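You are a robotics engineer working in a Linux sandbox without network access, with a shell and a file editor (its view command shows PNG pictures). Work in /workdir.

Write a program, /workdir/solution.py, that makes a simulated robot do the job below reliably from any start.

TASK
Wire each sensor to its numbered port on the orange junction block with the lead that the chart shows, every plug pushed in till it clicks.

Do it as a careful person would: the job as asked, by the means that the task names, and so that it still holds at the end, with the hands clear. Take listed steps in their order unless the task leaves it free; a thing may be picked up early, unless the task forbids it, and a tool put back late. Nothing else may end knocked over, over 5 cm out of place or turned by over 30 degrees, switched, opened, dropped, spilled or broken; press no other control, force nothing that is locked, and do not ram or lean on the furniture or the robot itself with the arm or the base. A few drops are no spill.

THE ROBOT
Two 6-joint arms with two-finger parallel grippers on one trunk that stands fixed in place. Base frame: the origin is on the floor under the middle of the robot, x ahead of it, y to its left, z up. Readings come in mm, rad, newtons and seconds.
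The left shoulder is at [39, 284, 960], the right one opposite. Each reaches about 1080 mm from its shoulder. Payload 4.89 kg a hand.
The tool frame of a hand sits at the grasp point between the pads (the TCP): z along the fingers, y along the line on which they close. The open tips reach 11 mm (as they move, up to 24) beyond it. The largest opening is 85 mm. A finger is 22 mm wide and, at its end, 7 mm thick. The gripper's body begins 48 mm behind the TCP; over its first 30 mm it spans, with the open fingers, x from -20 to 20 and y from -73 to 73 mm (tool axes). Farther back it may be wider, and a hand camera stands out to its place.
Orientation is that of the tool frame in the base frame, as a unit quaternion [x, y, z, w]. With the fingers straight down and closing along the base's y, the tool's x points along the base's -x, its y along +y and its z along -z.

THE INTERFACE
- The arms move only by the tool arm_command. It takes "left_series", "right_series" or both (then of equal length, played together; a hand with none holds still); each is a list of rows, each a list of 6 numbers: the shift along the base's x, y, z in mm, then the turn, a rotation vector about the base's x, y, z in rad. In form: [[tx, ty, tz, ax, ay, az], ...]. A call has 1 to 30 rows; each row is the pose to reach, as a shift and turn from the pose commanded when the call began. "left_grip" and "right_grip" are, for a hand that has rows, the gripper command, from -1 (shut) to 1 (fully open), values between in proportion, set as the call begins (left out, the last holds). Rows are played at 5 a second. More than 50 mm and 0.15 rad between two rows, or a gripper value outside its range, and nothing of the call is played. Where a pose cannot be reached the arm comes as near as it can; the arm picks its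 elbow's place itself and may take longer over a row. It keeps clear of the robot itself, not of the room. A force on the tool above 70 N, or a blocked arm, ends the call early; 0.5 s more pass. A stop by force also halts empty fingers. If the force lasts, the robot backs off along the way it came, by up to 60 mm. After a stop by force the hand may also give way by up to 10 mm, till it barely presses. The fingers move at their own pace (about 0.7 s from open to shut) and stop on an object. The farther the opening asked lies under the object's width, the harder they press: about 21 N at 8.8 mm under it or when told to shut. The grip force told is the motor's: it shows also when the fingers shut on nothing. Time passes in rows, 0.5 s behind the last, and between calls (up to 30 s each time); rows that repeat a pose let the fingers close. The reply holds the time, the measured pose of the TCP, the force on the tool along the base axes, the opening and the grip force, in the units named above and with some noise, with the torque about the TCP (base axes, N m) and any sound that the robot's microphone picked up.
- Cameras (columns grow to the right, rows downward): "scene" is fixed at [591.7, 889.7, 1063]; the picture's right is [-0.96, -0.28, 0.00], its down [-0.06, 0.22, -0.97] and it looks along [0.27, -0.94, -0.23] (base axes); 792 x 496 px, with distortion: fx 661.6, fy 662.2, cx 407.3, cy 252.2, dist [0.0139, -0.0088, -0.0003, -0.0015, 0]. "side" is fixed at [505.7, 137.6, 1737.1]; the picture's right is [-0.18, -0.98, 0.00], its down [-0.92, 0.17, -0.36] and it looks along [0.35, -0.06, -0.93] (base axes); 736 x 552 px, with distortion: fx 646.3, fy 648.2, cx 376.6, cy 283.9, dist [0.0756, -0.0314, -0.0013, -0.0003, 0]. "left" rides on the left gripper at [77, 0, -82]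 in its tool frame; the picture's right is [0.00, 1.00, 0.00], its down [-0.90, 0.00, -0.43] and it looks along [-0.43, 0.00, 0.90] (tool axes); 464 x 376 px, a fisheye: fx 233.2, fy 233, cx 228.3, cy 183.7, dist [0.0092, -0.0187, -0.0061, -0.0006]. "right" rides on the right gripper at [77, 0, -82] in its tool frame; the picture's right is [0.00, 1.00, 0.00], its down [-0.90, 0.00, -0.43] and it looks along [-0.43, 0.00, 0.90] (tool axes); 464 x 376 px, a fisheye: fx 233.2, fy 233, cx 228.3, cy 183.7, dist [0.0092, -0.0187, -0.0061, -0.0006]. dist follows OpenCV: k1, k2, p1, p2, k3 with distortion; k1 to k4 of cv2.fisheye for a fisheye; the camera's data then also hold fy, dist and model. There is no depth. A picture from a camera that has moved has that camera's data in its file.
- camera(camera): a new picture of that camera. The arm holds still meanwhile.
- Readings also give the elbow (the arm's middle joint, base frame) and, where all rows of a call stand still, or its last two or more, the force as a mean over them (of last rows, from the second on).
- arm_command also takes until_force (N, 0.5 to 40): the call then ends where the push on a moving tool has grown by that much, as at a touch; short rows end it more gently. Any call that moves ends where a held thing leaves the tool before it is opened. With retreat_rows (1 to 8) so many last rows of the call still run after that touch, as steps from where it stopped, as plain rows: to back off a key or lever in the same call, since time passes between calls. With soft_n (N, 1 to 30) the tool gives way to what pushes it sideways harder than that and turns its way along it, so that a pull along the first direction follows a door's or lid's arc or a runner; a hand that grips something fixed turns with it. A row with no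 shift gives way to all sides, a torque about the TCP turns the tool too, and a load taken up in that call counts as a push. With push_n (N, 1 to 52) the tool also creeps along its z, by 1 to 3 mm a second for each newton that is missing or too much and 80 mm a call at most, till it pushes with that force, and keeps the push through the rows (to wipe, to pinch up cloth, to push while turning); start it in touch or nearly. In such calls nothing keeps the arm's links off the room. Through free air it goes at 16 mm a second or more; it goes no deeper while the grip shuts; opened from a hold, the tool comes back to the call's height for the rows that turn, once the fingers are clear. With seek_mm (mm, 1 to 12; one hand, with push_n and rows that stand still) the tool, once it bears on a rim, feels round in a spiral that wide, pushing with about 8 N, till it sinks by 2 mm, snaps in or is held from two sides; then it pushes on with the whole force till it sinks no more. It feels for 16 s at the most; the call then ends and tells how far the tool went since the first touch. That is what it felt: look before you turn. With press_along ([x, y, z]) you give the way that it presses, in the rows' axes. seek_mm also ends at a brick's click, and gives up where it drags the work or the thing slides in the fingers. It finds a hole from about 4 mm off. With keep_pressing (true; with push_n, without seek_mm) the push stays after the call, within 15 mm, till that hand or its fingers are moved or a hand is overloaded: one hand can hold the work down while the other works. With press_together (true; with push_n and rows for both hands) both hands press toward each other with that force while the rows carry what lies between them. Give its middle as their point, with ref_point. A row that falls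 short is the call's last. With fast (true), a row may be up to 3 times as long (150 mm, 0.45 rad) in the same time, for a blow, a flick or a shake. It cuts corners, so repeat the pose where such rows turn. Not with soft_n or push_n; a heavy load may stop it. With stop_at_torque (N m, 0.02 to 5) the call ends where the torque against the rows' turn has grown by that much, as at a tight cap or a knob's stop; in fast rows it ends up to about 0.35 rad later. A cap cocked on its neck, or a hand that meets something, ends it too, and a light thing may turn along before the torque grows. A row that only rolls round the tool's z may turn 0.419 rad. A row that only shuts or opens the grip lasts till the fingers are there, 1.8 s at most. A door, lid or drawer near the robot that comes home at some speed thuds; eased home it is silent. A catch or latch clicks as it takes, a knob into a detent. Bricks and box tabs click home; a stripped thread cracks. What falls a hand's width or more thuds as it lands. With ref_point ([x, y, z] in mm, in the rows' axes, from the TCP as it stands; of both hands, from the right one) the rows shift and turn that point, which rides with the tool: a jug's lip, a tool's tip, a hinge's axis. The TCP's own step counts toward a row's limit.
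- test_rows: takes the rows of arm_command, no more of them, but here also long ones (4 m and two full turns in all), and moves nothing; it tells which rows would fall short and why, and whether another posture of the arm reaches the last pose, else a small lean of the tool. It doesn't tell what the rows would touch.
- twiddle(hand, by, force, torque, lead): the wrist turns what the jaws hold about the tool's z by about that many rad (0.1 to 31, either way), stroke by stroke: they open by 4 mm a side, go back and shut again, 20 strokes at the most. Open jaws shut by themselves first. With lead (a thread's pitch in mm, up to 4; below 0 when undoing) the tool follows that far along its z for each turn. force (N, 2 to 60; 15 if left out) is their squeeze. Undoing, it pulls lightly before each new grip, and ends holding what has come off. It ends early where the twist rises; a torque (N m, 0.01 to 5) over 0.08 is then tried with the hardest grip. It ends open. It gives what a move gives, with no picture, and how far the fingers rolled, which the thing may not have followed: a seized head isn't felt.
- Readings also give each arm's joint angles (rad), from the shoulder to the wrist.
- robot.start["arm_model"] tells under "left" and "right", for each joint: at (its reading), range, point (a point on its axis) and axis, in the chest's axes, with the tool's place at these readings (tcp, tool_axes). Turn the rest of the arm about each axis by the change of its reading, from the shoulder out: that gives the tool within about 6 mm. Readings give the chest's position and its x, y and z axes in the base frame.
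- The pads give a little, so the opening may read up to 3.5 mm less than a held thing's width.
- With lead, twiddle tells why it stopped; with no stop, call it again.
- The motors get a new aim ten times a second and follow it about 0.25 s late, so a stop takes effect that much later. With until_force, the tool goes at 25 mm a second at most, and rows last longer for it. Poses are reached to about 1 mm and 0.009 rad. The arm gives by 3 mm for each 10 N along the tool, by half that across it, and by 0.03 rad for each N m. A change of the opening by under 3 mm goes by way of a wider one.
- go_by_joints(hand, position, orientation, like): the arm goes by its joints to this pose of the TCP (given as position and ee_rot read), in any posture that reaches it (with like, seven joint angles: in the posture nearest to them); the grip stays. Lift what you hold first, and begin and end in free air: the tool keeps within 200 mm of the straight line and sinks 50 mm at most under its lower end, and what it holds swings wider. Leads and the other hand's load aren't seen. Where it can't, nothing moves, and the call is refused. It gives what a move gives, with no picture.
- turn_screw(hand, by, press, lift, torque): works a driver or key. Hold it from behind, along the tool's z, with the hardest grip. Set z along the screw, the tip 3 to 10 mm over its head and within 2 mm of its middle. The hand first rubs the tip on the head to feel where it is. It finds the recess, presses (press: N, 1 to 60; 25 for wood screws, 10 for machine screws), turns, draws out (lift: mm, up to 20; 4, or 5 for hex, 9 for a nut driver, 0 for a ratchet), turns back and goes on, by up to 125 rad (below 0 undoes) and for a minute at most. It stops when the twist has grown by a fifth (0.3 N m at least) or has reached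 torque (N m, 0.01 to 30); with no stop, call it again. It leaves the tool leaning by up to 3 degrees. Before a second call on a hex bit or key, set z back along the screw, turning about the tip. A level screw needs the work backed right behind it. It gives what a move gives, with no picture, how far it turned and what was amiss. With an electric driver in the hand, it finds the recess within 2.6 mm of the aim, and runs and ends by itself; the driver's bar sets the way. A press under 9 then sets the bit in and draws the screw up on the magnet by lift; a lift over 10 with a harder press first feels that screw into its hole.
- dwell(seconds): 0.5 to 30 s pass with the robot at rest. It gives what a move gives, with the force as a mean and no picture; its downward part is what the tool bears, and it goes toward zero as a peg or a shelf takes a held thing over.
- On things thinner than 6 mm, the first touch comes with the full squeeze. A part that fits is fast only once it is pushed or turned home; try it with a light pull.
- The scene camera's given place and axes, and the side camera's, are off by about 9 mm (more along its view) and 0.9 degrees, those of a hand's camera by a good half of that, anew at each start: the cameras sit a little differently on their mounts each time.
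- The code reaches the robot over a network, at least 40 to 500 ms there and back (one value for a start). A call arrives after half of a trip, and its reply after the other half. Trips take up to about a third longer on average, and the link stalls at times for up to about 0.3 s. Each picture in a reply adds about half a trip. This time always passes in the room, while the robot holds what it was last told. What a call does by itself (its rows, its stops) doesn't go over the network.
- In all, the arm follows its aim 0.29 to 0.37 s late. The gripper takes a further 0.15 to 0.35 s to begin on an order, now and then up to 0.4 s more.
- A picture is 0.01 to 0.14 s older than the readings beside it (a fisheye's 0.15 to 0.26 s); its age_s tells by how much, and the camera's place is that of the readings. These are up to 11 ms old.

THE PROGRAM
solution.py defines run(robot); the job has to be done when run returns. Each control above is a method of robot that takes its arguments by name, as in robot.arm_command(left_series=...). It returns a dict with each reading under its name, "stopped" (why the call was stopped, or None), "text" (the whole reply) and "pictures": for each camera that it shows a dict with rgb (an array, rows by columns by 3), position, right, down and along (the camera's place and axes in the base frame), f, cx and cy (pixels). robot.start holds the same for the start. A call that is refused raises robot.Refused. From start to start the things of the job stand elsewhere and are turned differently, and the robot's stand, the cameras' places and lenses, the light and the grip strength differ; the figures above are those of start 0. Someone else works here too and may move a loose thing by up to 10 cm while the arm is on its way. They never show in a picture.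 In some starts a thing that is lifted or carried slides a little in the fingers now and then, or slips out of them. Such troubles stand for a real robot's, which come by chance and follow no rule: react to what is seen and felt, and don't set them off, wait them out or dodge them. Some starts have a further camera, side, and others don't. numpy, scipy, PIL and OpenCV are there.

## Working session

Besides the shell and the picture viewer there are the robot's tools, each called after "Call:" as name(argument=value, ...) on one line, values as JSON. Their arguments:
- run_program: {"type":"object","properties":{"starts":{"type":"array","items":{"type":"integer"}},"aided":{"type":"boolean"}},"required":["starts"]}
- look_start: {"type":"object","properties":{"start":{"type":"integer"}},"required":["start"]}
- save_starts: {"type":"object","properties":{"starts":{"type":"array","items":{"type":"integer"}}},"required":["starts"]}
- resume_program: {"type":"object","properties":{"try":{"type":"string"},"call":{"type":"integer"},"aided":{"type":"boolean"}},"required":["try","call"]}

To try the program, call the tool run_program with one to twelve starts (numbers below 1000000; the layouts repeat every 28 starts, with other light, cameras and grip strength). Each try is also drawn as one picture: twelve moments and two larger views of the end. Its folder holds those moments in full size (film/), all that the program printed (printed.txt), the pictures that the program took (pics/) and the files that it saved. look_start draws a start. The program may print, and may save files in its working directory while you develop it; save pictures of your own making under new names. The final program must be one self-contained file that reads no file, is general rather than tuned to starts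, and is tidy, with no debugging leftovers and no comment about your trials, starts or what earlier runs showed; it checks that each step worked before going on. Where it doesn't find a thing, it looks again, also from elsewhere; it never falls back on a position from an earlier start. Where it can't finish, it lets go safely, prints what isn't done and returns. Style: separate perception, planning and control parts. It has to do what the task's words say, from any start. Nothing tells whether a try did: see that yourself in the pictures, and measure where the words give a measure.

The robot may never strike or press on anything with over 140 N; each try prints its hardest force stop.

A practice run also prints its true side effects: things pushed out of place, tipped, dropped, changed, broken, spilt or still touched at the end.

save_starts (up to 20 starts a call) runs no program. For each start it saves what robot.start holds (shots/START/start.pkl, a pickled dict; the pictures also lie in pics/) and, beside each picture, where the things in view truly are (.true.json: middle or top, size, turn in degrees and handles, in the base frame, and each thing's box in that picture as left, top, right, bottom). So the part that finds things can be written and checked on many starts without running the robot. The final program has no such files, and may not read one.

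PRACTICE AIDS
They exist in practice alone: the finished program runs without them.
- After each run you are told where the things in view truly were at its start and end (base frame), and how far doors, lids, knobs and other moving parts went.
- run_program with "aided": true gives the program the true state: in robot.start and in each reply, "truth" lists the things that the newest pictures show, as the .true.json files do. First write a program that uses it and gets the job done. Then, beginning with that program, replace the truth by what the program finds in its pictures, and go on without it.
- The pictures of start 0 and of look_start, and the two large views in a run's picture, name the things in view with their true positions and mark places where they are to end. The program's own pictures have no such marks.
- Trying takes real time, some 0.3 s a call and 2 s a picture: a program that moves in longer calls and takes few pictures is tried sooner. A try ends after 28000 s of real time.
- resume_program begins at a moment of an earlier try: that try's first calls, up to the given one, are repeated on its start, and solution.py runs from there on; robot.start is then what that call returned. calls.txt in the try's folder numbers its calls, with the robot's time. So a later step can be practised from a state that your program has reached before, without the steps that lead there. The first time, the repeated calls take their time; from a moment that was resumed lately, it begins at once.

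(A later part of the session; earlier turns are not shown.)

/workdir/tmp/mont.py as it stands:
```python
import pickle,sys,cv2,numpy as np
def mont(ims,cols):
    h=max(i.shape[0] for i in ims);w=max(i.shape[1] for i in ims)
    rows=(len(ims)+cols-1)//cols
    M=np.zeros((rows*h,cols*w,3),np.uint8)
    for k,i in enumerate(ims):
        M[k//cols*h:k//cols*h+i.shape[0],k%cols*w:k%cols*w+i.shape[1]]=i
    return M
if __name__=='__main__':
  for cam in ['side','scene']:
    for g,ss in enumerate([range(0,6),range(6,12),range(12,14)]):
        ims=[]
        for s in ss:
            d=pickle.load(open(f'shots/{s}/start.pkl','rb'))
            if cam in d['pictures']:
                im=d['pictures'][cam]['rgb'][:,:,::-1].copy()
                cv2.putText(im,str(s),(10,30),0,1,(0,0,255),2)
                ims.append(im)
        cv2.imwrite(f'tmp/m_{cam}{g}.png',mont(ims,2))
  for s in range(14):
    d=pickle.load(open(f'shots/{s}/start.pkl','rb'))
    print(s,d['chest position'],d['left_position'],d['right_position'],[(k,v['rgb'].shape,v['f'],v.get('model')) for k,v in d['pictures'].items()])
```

View /workdir/tmp/m_side0.png

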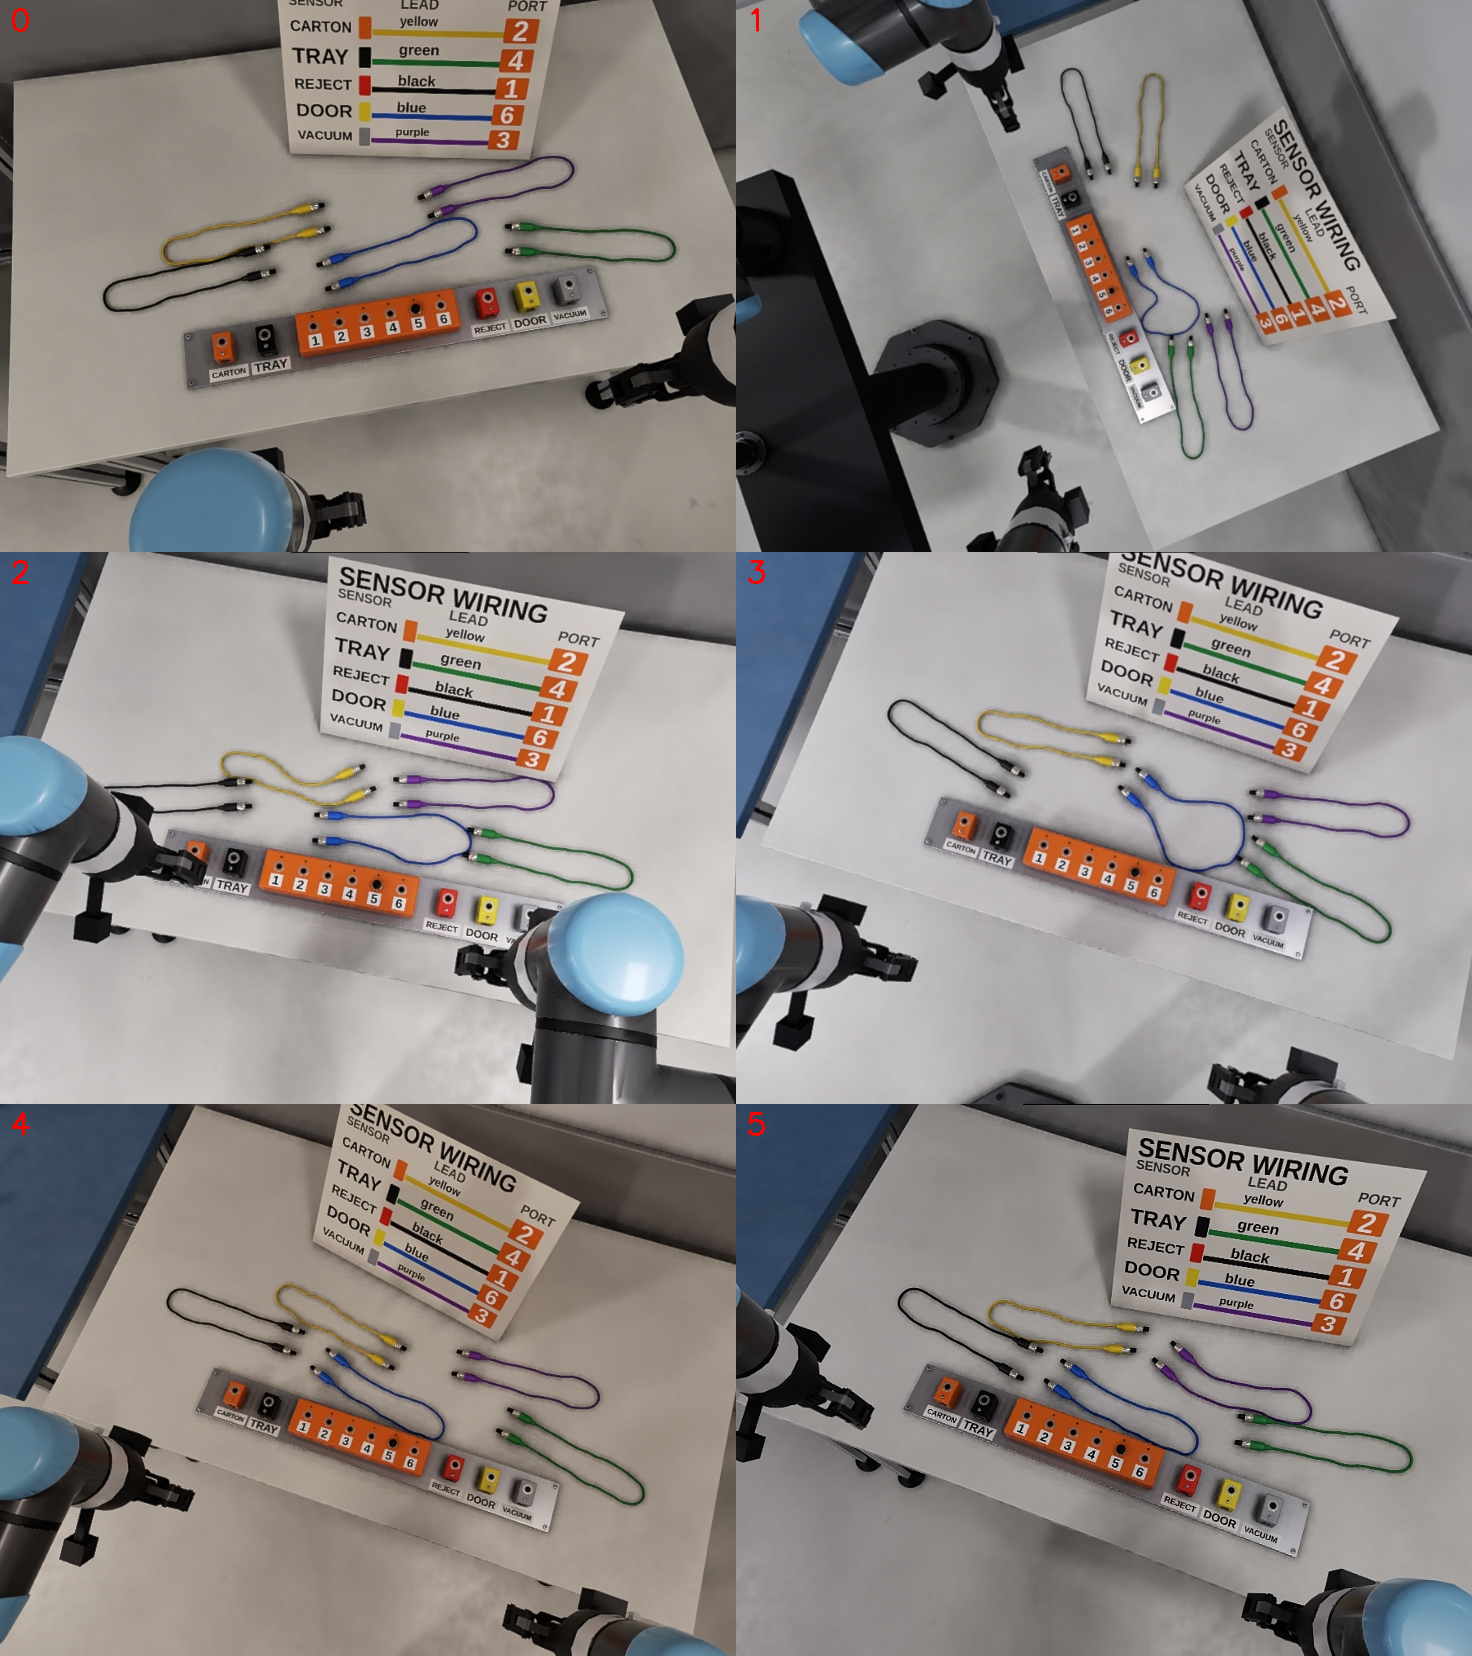

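View /workdir/tmp/m_side1.png

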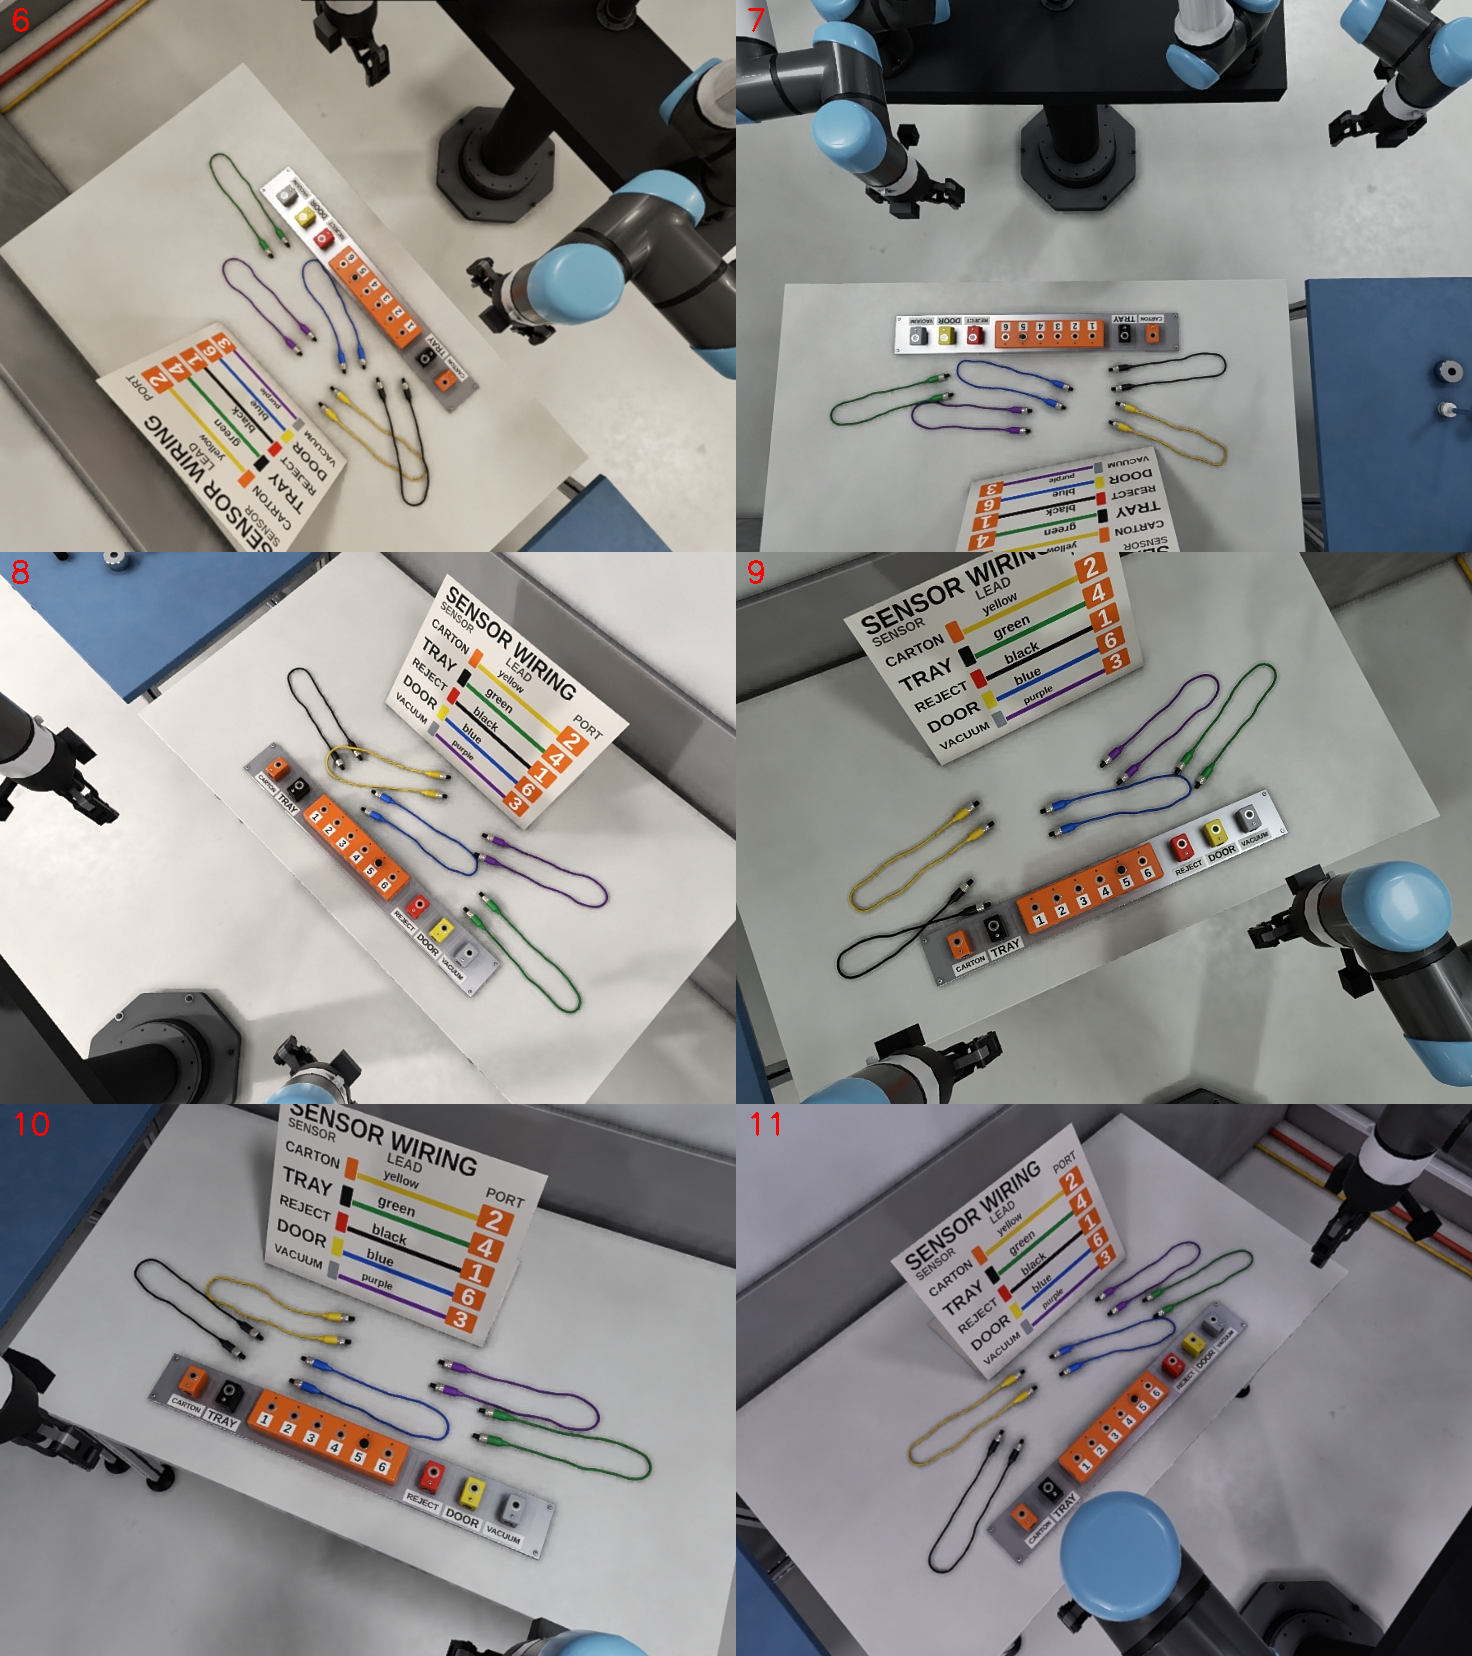

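View /workdir/tmp/m_scene0.png

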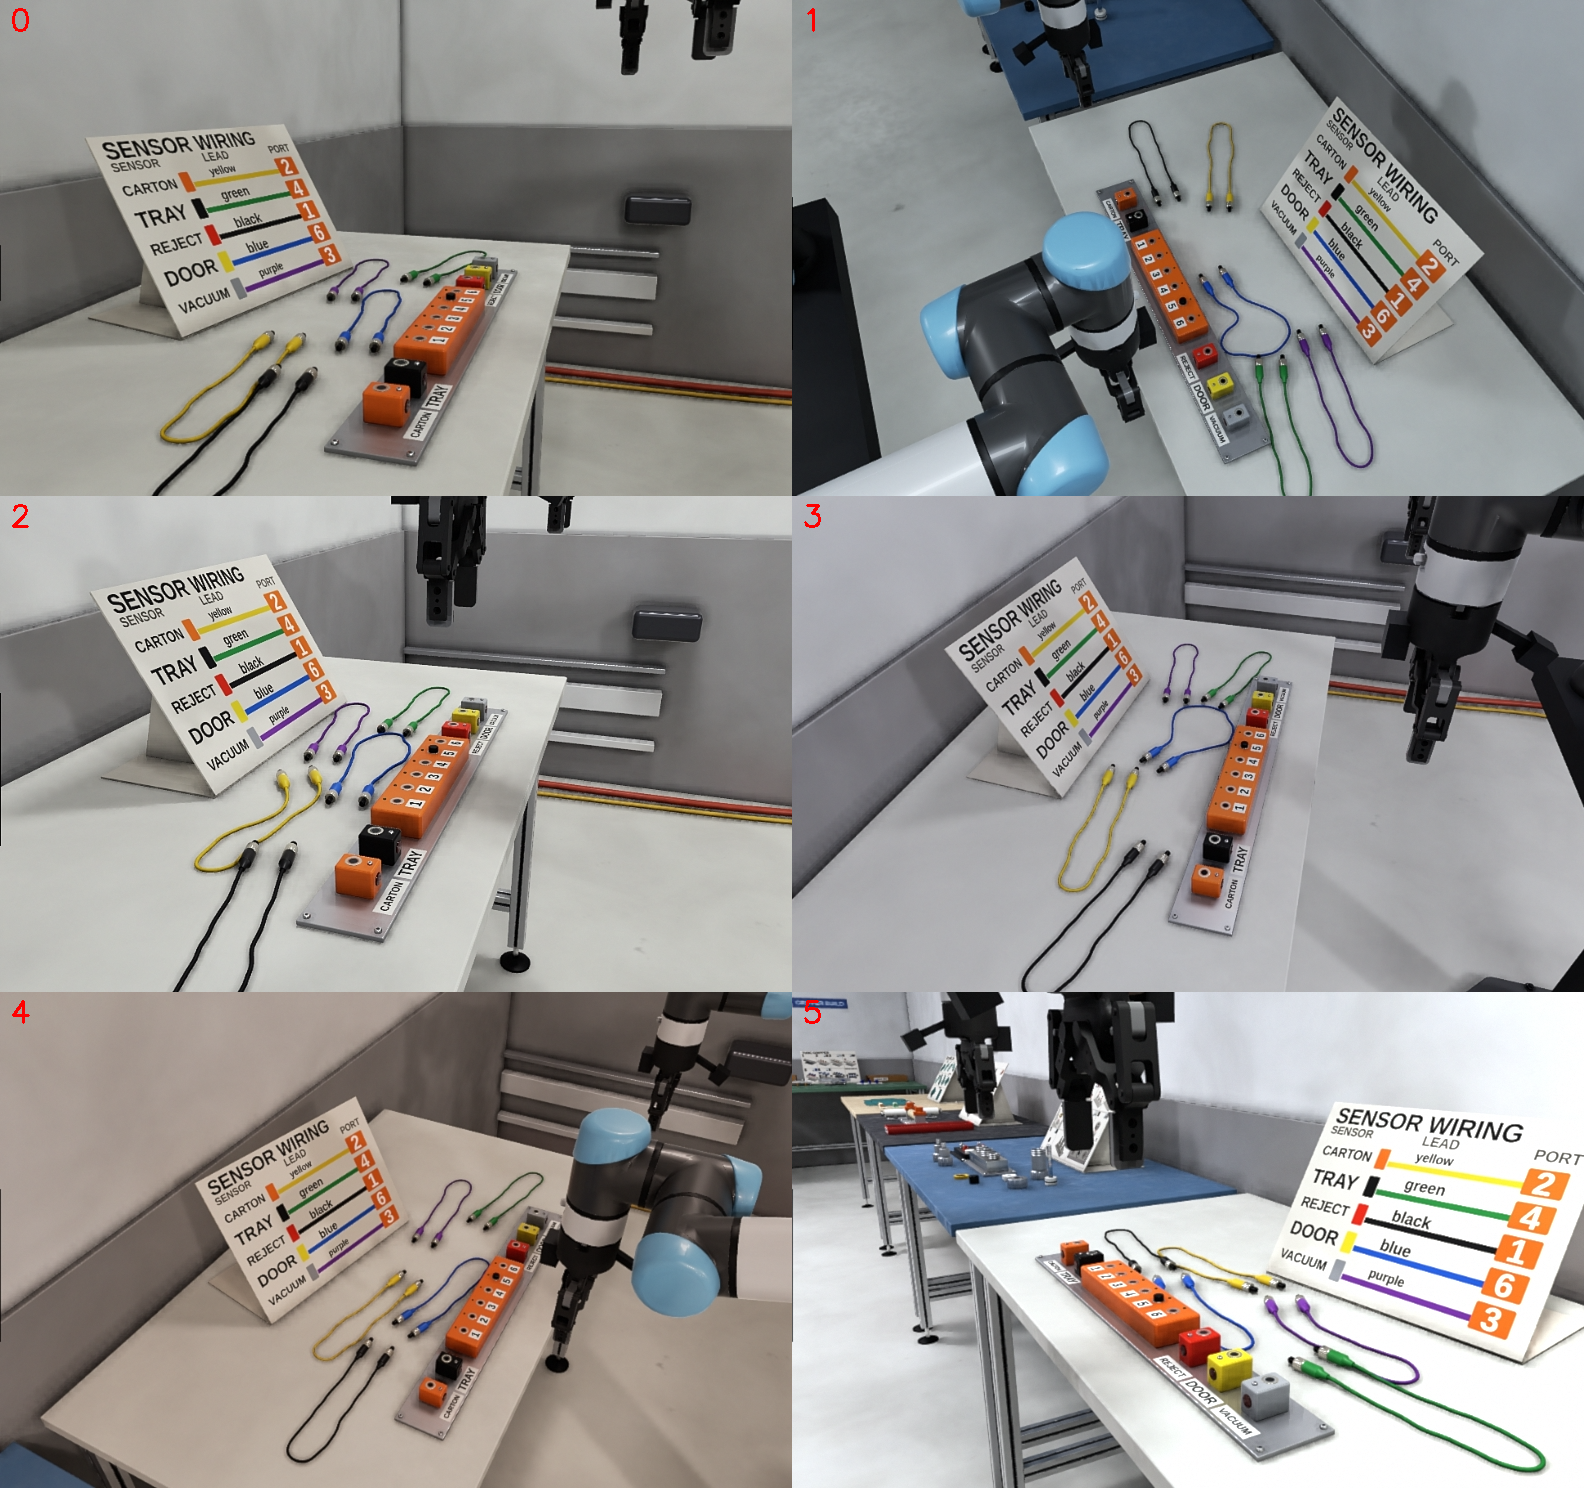

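```bash
cd /workdir; cat > tmp/tr.py <<'E'
import json,glob,sys
def truth(s):
    T={}
    for f in glob.glob(f'shots/{s}/pics/*.true.json'):
        for t in json.load(open(f))['things']:
            T[(t['name'],tuple(t['centre']))]=t
    return list(T.values())
if __name__=='__main__':
  names=set()
  for s in range(14):
    T=truth(s)
    names|={t['name'] for t in T}
    print(s,' | '.join(f"{t['name'][:3]} {t['centre'][0]:.0f},{t['centre'][1]:.0f},{t['centre'][2]:.0f} {t['yaw']:.0f}"+(f" T{t['tilt']}" if t['tilt']!=90 else '') for t in sorted(T,key=lambda t:t['name']) if 'plug' in t['name']))
  print(names)
E
python3 tmp/tr.py; python3 -c "
import cv2,scipy,numpy,PIL;print(cv2.__version__,scipy.__version__,numpy.__version__,PIL.__version__)
import pkgutil;print([m.name for m in pkgutil.iter_modules() if 'site-packages' in str(m.module_finder)])"; which gcc g++ cc
```

```text
0 bla 913,256,747 -177 | bla 957,260,747 -176 | blu 873,127,747 -172 | blu 918,135,747 -172 | gre 879,-177,747 165 | gre 923,-187,747 165 | pur 974,-64,747 -172 | pur 1012,-54,747 -168 | yel 974,156,747 -178 | yel 1019,160,747 -177
1 bla 812,312,747 173 | bla 857,308,747 172 | blu 817,56,747 -178 | blu 862,59,747 -179 | gre 830,-152,747 79 | gre 871,-170,747 153 | pur 931,-138,747 168 | pur 975,-145,747 168 | yel 914,252,747 152 | yel 954,232,747 152
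2 bla 844,183,747 -168 | bla 887,194,747 -170 | blu 815,15,747 -173 | blu 860,22,747 -173 | gre 834,-237,747 175 | gre 879,-238,747 175 | pur 905,-106,747 -171 | pur 949,-98,747 -172 | yel 908,-22,747 -148 | yel 944,4,747 -146
3 bla 826,195,747 162 | bla 870,183,747 162 | blu 882,-33,747 152 | blu 922,-53,747 152 | gre 823,-264,747 81 | gre 864,-281,747 157 | pur 910,-266,747 -172 | pur 955,-258,747 -172 | yel 932,18,747 -178 | yel 977,21,747 -178
4 bla 910,276,747 177 | bla 955,275,747 177 | blu 886,188,747 157 | blu 928,172,747 158 | gre 887,-178,747 167 | gre 931,-187,747 167 | pur 971,-70,747 -178 | pur 1016,-66,747 -178 | yel 947,89,747 166 | yel 991,80,747 166
5 bla 870,197,747 168 | bla 926,186,747 176 | blu 870,109,747 162 | blu 913,97,747 162 | gre 891,-224,747 -171 | gre 935,-215,747 -171 | pur 966,-48,747 152 | pur 1007,-67,747 153 | yel 975,35,747 -166 | yel 1021,28,747 -168
6 bla 825,333,747 157 | bla 867,294,747 166 | blu 853,213,747 149 | blu 893,192,747 150 | gre 815,-114,747 173 | gre 859,-118,747 173 | pur 909,92,747 -178 | pur 954,95,747 -178 | yel 944,244,747 -173 | yel 986,253,747 -177
7 bla 825,144,747 -174 | bla 869,150,747 -174 | blu 863,8,747 156 | blu 905,-9,747 156 | gre 842,-281,747 -167 | gre 884,-270,747 -170 | pur 917,-88,747 174 | pur 962,-91,747 174 | yel 914,158,747 157 | yel 955,142,747 156
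8 bla 905,104,747 163 | bla 949,93,747 164 | blu 872,-40,747 -166 | blu 915,-27,747 -166 | gre 863,-338,747 176 | gre 908,-339,747 176 | pur 971,-275,747 -161 | pur 1014,-259,747 -161 | yel 999,-102,747 -150 | yel 1036,-77,747 -152
9 bla 843,178,749 -96 T95 | bla 881,190,747 17 | blu 911,-16,747 175 | blu 956,-18,747 175 | gre 900,-291,747 -151 | gre 939,-268,747 -152 | pur 960,-165,747 -162 | pur 1002,-150,747 -162 | yel 968,120,747 -170 | yel 1013,130,747 -168
10 bla 879,297,747 163 | bla 922,285,747 163 | blu 864,156,747 177 | blu 909,155,747 177 | gre 894,-158,747 -175 | gre 938,-152,747 -175 | pur 948,-63,747 -179 | pur 993,-61,747 -177 | yel 961,143,747 -167 | yel 1005,155,747 -166
11 bla 852,198,747 -163 | bla 895,212,747 -163 | blu 899,0,747 160 | blu 942,-14,747 160 | gre 848,-237,747 163 | gre 892,-249,747 163 | pur 926,-172,747 169 | pur 971,-180,747 169 | yel 926,103,747 169 | yel 971,95,747 169
12 bla 889,129,747 144 | bla 927,105,747 146 | blu 885,-19,747 171 | blu 930,-25,747 171 | gre 885,-317,747 153 | gre 926,-336,747 151 | pur 959,-236,747 168 | pur 1003,-244,747 168 | yel 977,-51,747 -166 | yel 1020,-37,747 -166
13 bla 818,172,747 171 | bla 862,166,747 171 | blu 830,-38,747 -152 | blu 870,-16,747 -152 | gre 849,-276,747 -163 | gre 891,-258,747 -159 | pur 908,-94,747 -174 | pur 953,-88,747 -174 | yel 925,22,747 177 | yel 970,21,747 177
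{'green plug', 'purple lead', 'yellow plug', 'purple plug', 'blue plug', 'black plug', 'blue lead', 'yellow lead', 'black lead', 'green lead'}
4.12.0 1.16.1 2.3.5 12.3.0
['OpenGL', 'PIL', 'absl', 'etils', 'fsspec', 'glfw', 'importlib_resources', 'mujoco', 'numpy', 'scipy', 'typing_extensions', 'zipp']which: no gcc in (/usr/local/sbin:/usr/local/bin:/usr/sbin:/usr/bin:/sbin:/bin)
which: no g++ in (/usr/local/sbin:/usr/local/bin:/usr/sbin:/usr/bin:/sbin:/bin)
which: no cc in (/usr/local/sbin:/usr/local/bin:/usr/sbin:/usr/bin:/sbin:/bin)
```

```bash
cd /workdir; mkdir -p dev; cat > dev/lib0.py <<'E'
import numpy as np, cv2, pickle, time
from scipy.spatial.transform import Rotation as Rot
def unit(v):
    v=np.asarray(v,float); return v/np.linalg.norm(v)
def frame(z,x_hint):
    z=unit(z); x=np.asarray(x_hint,float); x=unit(x-z*(x@z)); return np.column_stack([x,np.cross(z,x),z])
def rotv(v): return Rot.from_rotvec(v).as_matrix()
CAM_P=np.array([77.,0,-82]); CAM_A=unit([-0.4305,0,0.9026])
def cam_pose(cam_pos,along,x_hint):
    C=frame(along,x_hint); Ct=frame(CAM_A,[1,0,0]); R=C@Ct.T
    return np.asarray(cam_pos,float)-R@CAM_P,R
class Hand:
    def __init__(s,robot,name):
        s.robot=robot; s.name=name; s.last=robot.start
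        s.p,s.R=s.meas(); s.n=0
    def meas(s):
        return np.array(s.last[s.name+'_position'],float),Rot.from_quat(s.last[s.name+'_ee_rot']).as_matrix()
    def rows(s,ways,step=45,turn=0.14):
        rows=[];p,R=s.p,s.R
        for q,Q in ways:
            q=np.asarray(q,float)
            w=Rot.from_matrix(Q@R.T).as_rotvec()
            n=int(max(1,np.ceil(np.linalg.norm(q-p)/step),np.ceil(np.linalg.norm(w)/turn)))
            for i in range(1,n+1): rows.append((p+(q-p)*i/n,rotv(w*i/n)@R))
            p,R=q,Q
        return rows
    def move(s,ways,step=45,turn=0.14,hold=0,grip=None,**kw):
        rows=s.rows(ways,step,turn); rows+=[rows[-1]]*hold
        while rows:
            part,rows=rows[:20],rows[20:]
            ser=[[*map(float,q-s.p),*map(float,Rot.from_matrix(Q@s.R.T).as_rotvec())] for q,Q in part]
            a={s.name+'_series':ser,**kw}
            if grip is not None: a[s.name+'_grip']=float(np.clip(grip/85*2-1,-1,1))
            s.last=s.robot.arm_command(**a)
            if s.last['stopped'] or kw:
                s.p,s.R=s.meas()
                if s.last['stopped']: print('stopped',s.last['stopped']); break
            else: s.p,s.R=part[-1]
        return s.last
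    def go(s,p,R=None,**kw): return s.move([(p,s.R if R is None else R)],**kw)
    def say(s,tag=''):
        p,R=s.meas(); L=s.last; n=s.name
        print(tag,'t',L['clock'],'p',p,'err',(p-s.p).round(1),Rot.from_matrix(R@s.R.T).as_rotvec().round(3),'F',L[n+'_wrist_force'],'T',L[n+'_torque'],'gap',L[n+'_finger_gap'],L[n+'_gripper_force'],'pics',list(L.get('pictures',{})))
    def snap(s,tag,cam=None):
        r=s.robot.camera(camera=cam or s.name)
        pickle.dump(r,open(f'{tag}.pkl','wb')); s.last=r
        return r
E
cat > dev/e1.py <<'E'
def run(robot):
    h=Hand(robot,'right'); l=Hand(robot,'left')
    t=time.time()
    l.go([450,400,1100])
    views={'a':([800,0,1130],[0.1,0,-1],[-1,0,0]),
           'b':([790,30,930],[0,0,-1],[-1,0,0]),
           'c':([790,-170,930],[0,0,-1],[-1,0,0]),
           'd':([860,-180,880],[0,0,-1],[-1,0,0]),
           'e':([700,30,900],[0.6,0,-1],[-1,0,0]),
           'f':([680,-170,880],[0.8,0,-1],[-1,0,0]),
           }
    for k,v in views.items():
        p,R=cam_pose(*v); r=h.go(p,R,hold=1); h.say(k); r=h.snap(k); print(time.time()-t)
    print(r['text']); print(r.keys())
    r=h.go(h.p+[0,0,100]); print(r['text'])
    print(robot.test_rows(right_series=[[200,0,0,0,0,0],[500,0,0,0,0,0]]))
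E
cat dev/lib0.py dev/e1.py > solution.py
```

```text
(no output)
```

Call:
run_program(starts=[0], aided=true)

```text
start 0: the program ran to its end; ended at 17 s after 15 calls; force stops 0; side effects: none; picture: runs/002_start0/film.png
truly, at the start (base frame, mm): yellow lead middle [986.0, 301.0, 743.0]; yellow plug middle [974.0, 156.0, 747.0], turned -178.0 degrees; yellow plug middle [1019.0, 160.0, 747.0], turned -177.0 degrees; green lead middle [868.0, -322.0, 743.0]; green plug middle [879.0, -177.0, 747.0], turned 165.0 degrees; green plug middle [923.0, -187.0, 747.0], turned 165.0 degrees; black lead middle [922.0, 400.0, 743.0]; black plug middle [913.0, 256.0, 747.0], turned -177.0 degrees; black plug middle [957.0, 260.0, 747.0], turned -176.0 degrees; blue lead middle [921.0, -10.0, 743.0]; blue plug middle [873.0, 127.0, 747.0], turned -172.0 degrees; blue plug middle [918.0, 135.0, 747.0], turned -172.0 degrees; purple lead middle [1012.0, -200.0, 743.0]; purple plug middle [974.0, -64.0, 747.0], turned -172.0 degrees; purple plug middle [1012.0, -54.0, 747.0], turned -168.0 degrees
truly, at the end (base frame, mm): yellow lead middle [986.0, 301.0, 743.0]; yellow plug middle [974.0, 156.0, 747.0], turned -178.0 degrees; yellow plug middle [1019.0, 160.0, 747.0], turned -177.0 degrees; green lead middle [868.0, -322.0, 743.0]; green plug middle [879.0, -177.0, 747.0], turned 165.0 degrees; green plug middle [923.0, -187.0, 747.0], turned 165.0 degrees; black lead middle [922.0, 400.0, 743.0]; black plug middle [913.0, 256.0, 747.0], turned -177.0 degrees; black plug middle [957.0, 260.0, 747.0], turned -176.0 degrees; blue lead middle [921.0, -10.0, 743.0]; blue plug middle [873.0, 127.0, 747.0], turned -172.0 degrees; blue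 plug middle [918.0, 135.0, 747.0], turned -172.0 degrees; purple lead middle [1012.0, -200.0, 743.0]; purple plug middle [974.0, -64.0, 747.0], turned -172.0 degrees; purple plug middle [1012.0, -54.0, 747.0], turned -168.0 degrees
: 'row 2 (row 2: joint 3 at its end (1 is at the shoulder); short by 176.0 mm and 0.0 rad; no clear posture reaches the last pose from here)', 'truth': [{'name': 'yellow lead', 'centre': [986.0, 301.0, 743.0], 'corners': [[972.0, 184.0, 747.0], [1017.0, 187.0, 747.0], [996.0, 403.0, 742.0], [961.0, 400.0, 742.0]], 'top_z': 747.0}, {'name': 'yellow plug', 'centre': [974.0, 156.0, 747.0], 'size': [14.0, 14.0, 55.0], 'yaw': -178.0, 'tilt': 90, 'foot_top_z': [740.0, 754.0]}, {'name': 'yellow plug', 'centre': [1019.0, 160.0, 747.0], 'size': [14.0, 14.0, 55.0], 'yaw': -177.0, 'tilt': 90, 'foot_top_z': [740.0, 754.0]}, {'name': 'green lead', 'centre': [868.0, -322.0, 743.0], 'corners': [[857.0, -424.0, 742.0], [916.0, -214.0, 747.0], [873.0, -204.0, 747.0], [828.0, -415.0, 742.0]], 'top_z': 747.0}, {'name': 'green plug', 'centre': [879.0, -177.0, 747.0], 'size': [14.0, 14.0, 55.0], 'yaw': 165.0, 'tilt': 90, 'foot_top_z': [740.0, 754.0]}, {'name': 'green plug', 'centre': [923.0, -187.0, 747.0], 'size': [14.0, 14.0, 55.0], 'yaw': 165.0, 'tilt': 90, 'foot_top_z': [740.0, 754.0]}, {'name': 'black lead', 'centre': [922.0, 400.0, 743.0], 'corners': [[910.0, 283.0, 747.0], [954.0, 287.0, 747.0], [930.0, 502.0, 742.0], [898.0, 497.0, 742.0]], 'top_z': 747.0}, {'name': 'black plug', 'centre': [913.0, 256.0, 747.0], 'size': [14.0, 14.0, 55.0], 'yaw': -177.0, 'tilt': 90, 'foot_top_z': [740.0, 754.0]}, {'name': 'black plug', 'centre': [957.0, 260.0, 747.0], 'size': [14.0, 14.0, 55.0], 'yaw': -176.0, 'tilt': 90, 'foot_top_z': [740.0, 754.0]}, {'name': 'blue lead',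 'centre': [921.0, -10.0, 743.0], 'corners': [[922.0, -110.0, 742.0], [952.0, -104.0, 742.0], [923.0, 108.0, 747.0], [878.0, 100.0, 747.0]], 'top_z': 747.0}, {'name': 'blue plug', 'centre': [873.0, 127.0, 747.0], 'size': [14.0, 14.0, 55.0], 'yaw': -172.0, 'tilt': 90, 'foot_top_z': [740.0, 754.0]}, {'name': 'blue plug', 'centre': [918.0, 135.0, 747.0], 'size': [14.0, 14.0, 55.0], 'yaw': -172.0, 'tilt': 90, 'foot_top_z': [740.0, 754.0]}, {'name': 'purple lead', 'centre': [1012.0, -200.0, 743.0], 'corners': [[1005.0, -298.0, 742.0], [1040.0, -294.0, 742.0], [1019.0, -80.0, 747.0], [979.0, -91.0, 747.0]], 'top_z': 747.0}, {'name': 'purple plug', 'centre': [974.0, -64.0, 747.0], 'size': [14.0, 14.0, 55.0], 'yaw': -172.0, 'tilt': 90, 'foot_top_z': [740.0, 754.0]}, {'name': 'purple plug', 'centre': [1012.0, -54.0, 747.0], 'size': [14.0, 14.0, 55.0], 'yaw': -168.0, 'tilt': 90, 'foot_top_z': [740.0, 754.0]}], 'pictures': {}}
```

```bash
cd /workdir; ls runs/002_start0 runs/002_start0/pics runs/002_start0/film; cut -c1-300 runs/002_start0/printed.txt; cat runs/002_start0/calls.txt | cut -c1-200; cat > tmp/show.py <<'E'
import sys,pickle,cv2,numpy as np
sys.path.insert(0,'/workdir/tmp')
from mont import mont
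# usage: show.py out scale cols files...
out,scale,cols=sys.argv[1],float(sys.argv[2]),int(sys.argv[3])
ims=[]
for f in sys.argv[4:]:
    if f.endswith('.pkl'):
        d=pickle.load(open(f,'rb')); L=[v['rgb'][:,:,::-1] for v in d['pictures'].values()]
    else: L=[cv2.imread(f)]
    for im in L:
        im=cv2.resize(im,None,fx=scale,fy=scale,interpolation=cv2.INTER_CUBIC if scale>=1 else cv2.INTER_AREA)
        cv2.putText(im,f.split('/')[-1][:-4],(5,18),0,0.6,(0,0,255),2); ims.append(im)
cv2.imwrite(out,mont(ims,cols))
E
python3 tmp/show.py tmp/v.png 1.7 2 runs/002_start0/[a-f].pkl
```

```text
runs/002_start0:
a.pkl
b.pkl
c.pkl
calls.txt
d.pkl
e.pkl
f.pkl
film
film.png
pics
printed.txt
solution.py

runs/002_start0/film:
00_0s.png
01_0s.png
02_6s.png
03_6s.png
04_6s.png
05_6s.png
06_13s.png
07_13s.png
08_13s.png
09_13s.png
10_17s.png
11_17s.png

runs/002_start0/pics:
000_left.json
000_left.png
000_right.json
000_right.png
000_scene.json
000_scene.png
000_side.json
000_side.png
003_right.json
003_right.png
006_right.json
006_right.png
008_right.json
008_right.png
010_right.json
010_right.png
013_right.json
013_right.png
015_right.json
015_right.png
a t 4.2 p [ 765.9  -50.5 1046.7] err [-78.8 -50.5  19.9] [ 0.002 -0.103 -0.   ] F [0.1, 0.0, 0.6] T [0.0, 0.01, 0.0] gap 85.3 0.1 pics []
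3.825956106185913
b t 6.5 p [745.5 -20.5 843.3] err [-78.7 -50.5  20.5] [ 0.    -0.099  0.002] F [0.7, 0.0, -0.3] T [-0.02, 0.02, 0.02] gap 85.3 0.0 pics []
6.60172176361084
c t 8.7 p [ 745.1 -220.8  843.7] err [-79.1 -50.8  20.9] [ 0.002 -0.099  0.002] F [0.4, -0.1, -0.4] T [0.02, 0.01, 0.01] gap 85.3 0.0 pics []
8.996877908706665
d t 10.5 p [ 814.7 -229.7  793.9] err [-79.5 -49.7  21.1] [ 0.    -0.099  0.002] F [0.2, -0.3, 0.4] T [0.01, 0.01, 0.01] gap 85.3 0.0 pics []
11.007899284362793
e t 12.9 p [706.7 -20.2 846.2] err [-77.8 -50.2  20.5] [ 0.002 -0.105  0.   ] F [0.3, 0.4, -0.5] T [0.01, -0.02, 0.02] gap 85.3 0.0 pics []
13.851991653442383
f t 15.2 p [ 696.  -220.4  838.3] err [-77.6 -50.4  20.6] [ 0.004 -0.098  0.004] F [0.1, 0.0, 0.0] T [0.05, 0.04, -0.03] gap 85.3 0.1 pics []
16.210498094558716
taken
dict_keys(['stopped', 'text', 'taken', 'truth', 'pictures'])
clock: 16.9
left_position: [449.8, 398.9, 1099.4]
left_ee_rot: [0.001, 1.0, 0.0, 0.0]
left_wrist_force: [-0.2, 0.2, 0.0]
left_torque: [0.0, -0.01, -0.01]
left_finger_gap: 85.3
left_gripper_force: 0.0
left_joint angles: [-0.297, -0.297, 0.0, 1.932, 1.635, 1.571, -0.297]
left_elbow: [-56.4, 377.1, 1364.9]
right_position: [695.5, -220.1, 938.3]
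right_ee_rot: [-0.002, 0.986, 0.002, 0.165]
right_wrist_force: [0.7, 0.1, -0.4]
right_torque: [0.04, 0.0, 0.03]
right_finger_gap: 85.3
right_gripper_force: 0.1
right_joint angles: [0.115, 0.379, 0.0, 1.789, 2.498, 1.604, 0.105]
right_elbow: [213.2, -391.4, 1356.0]
right joints allow a turn about the tool's z of: [2.793, -3.142]
chest position: [0.1, -0.1, 960.1]
chest axes: [[1.0, 0.0, 0.0], [0.0, 1.0, 0.0], [0.0, 0.0, 1.0]]
{'stopped': None, 'text': 'right hand would fall short: row 2 (row 2: joint 3 at its end (1 is at the shoulder); short by 176.0 mm and 0.0 rad; no clear posture reaches the last pose from here)', 'right hand would fall short': 'row 2 (row 2: joint 3 at its end (1 is at the shoulder); short by 176.0 
1 1.8 s arm_command
2 4.2 s arm_command
3 4.3 s camera
4 6.5 s arm_command
5 6.6 s camera
6 8.7 s arm_command
7 8.9 s camera
8 10.5 s arm_command
9 10.6 s camera
10 12.9 s arm_command
11 13.1 s camera
12 15.2 s arm_command
13 15.4 s camera
14 16.9 s arm_command
15 17.1 s test_rows
```

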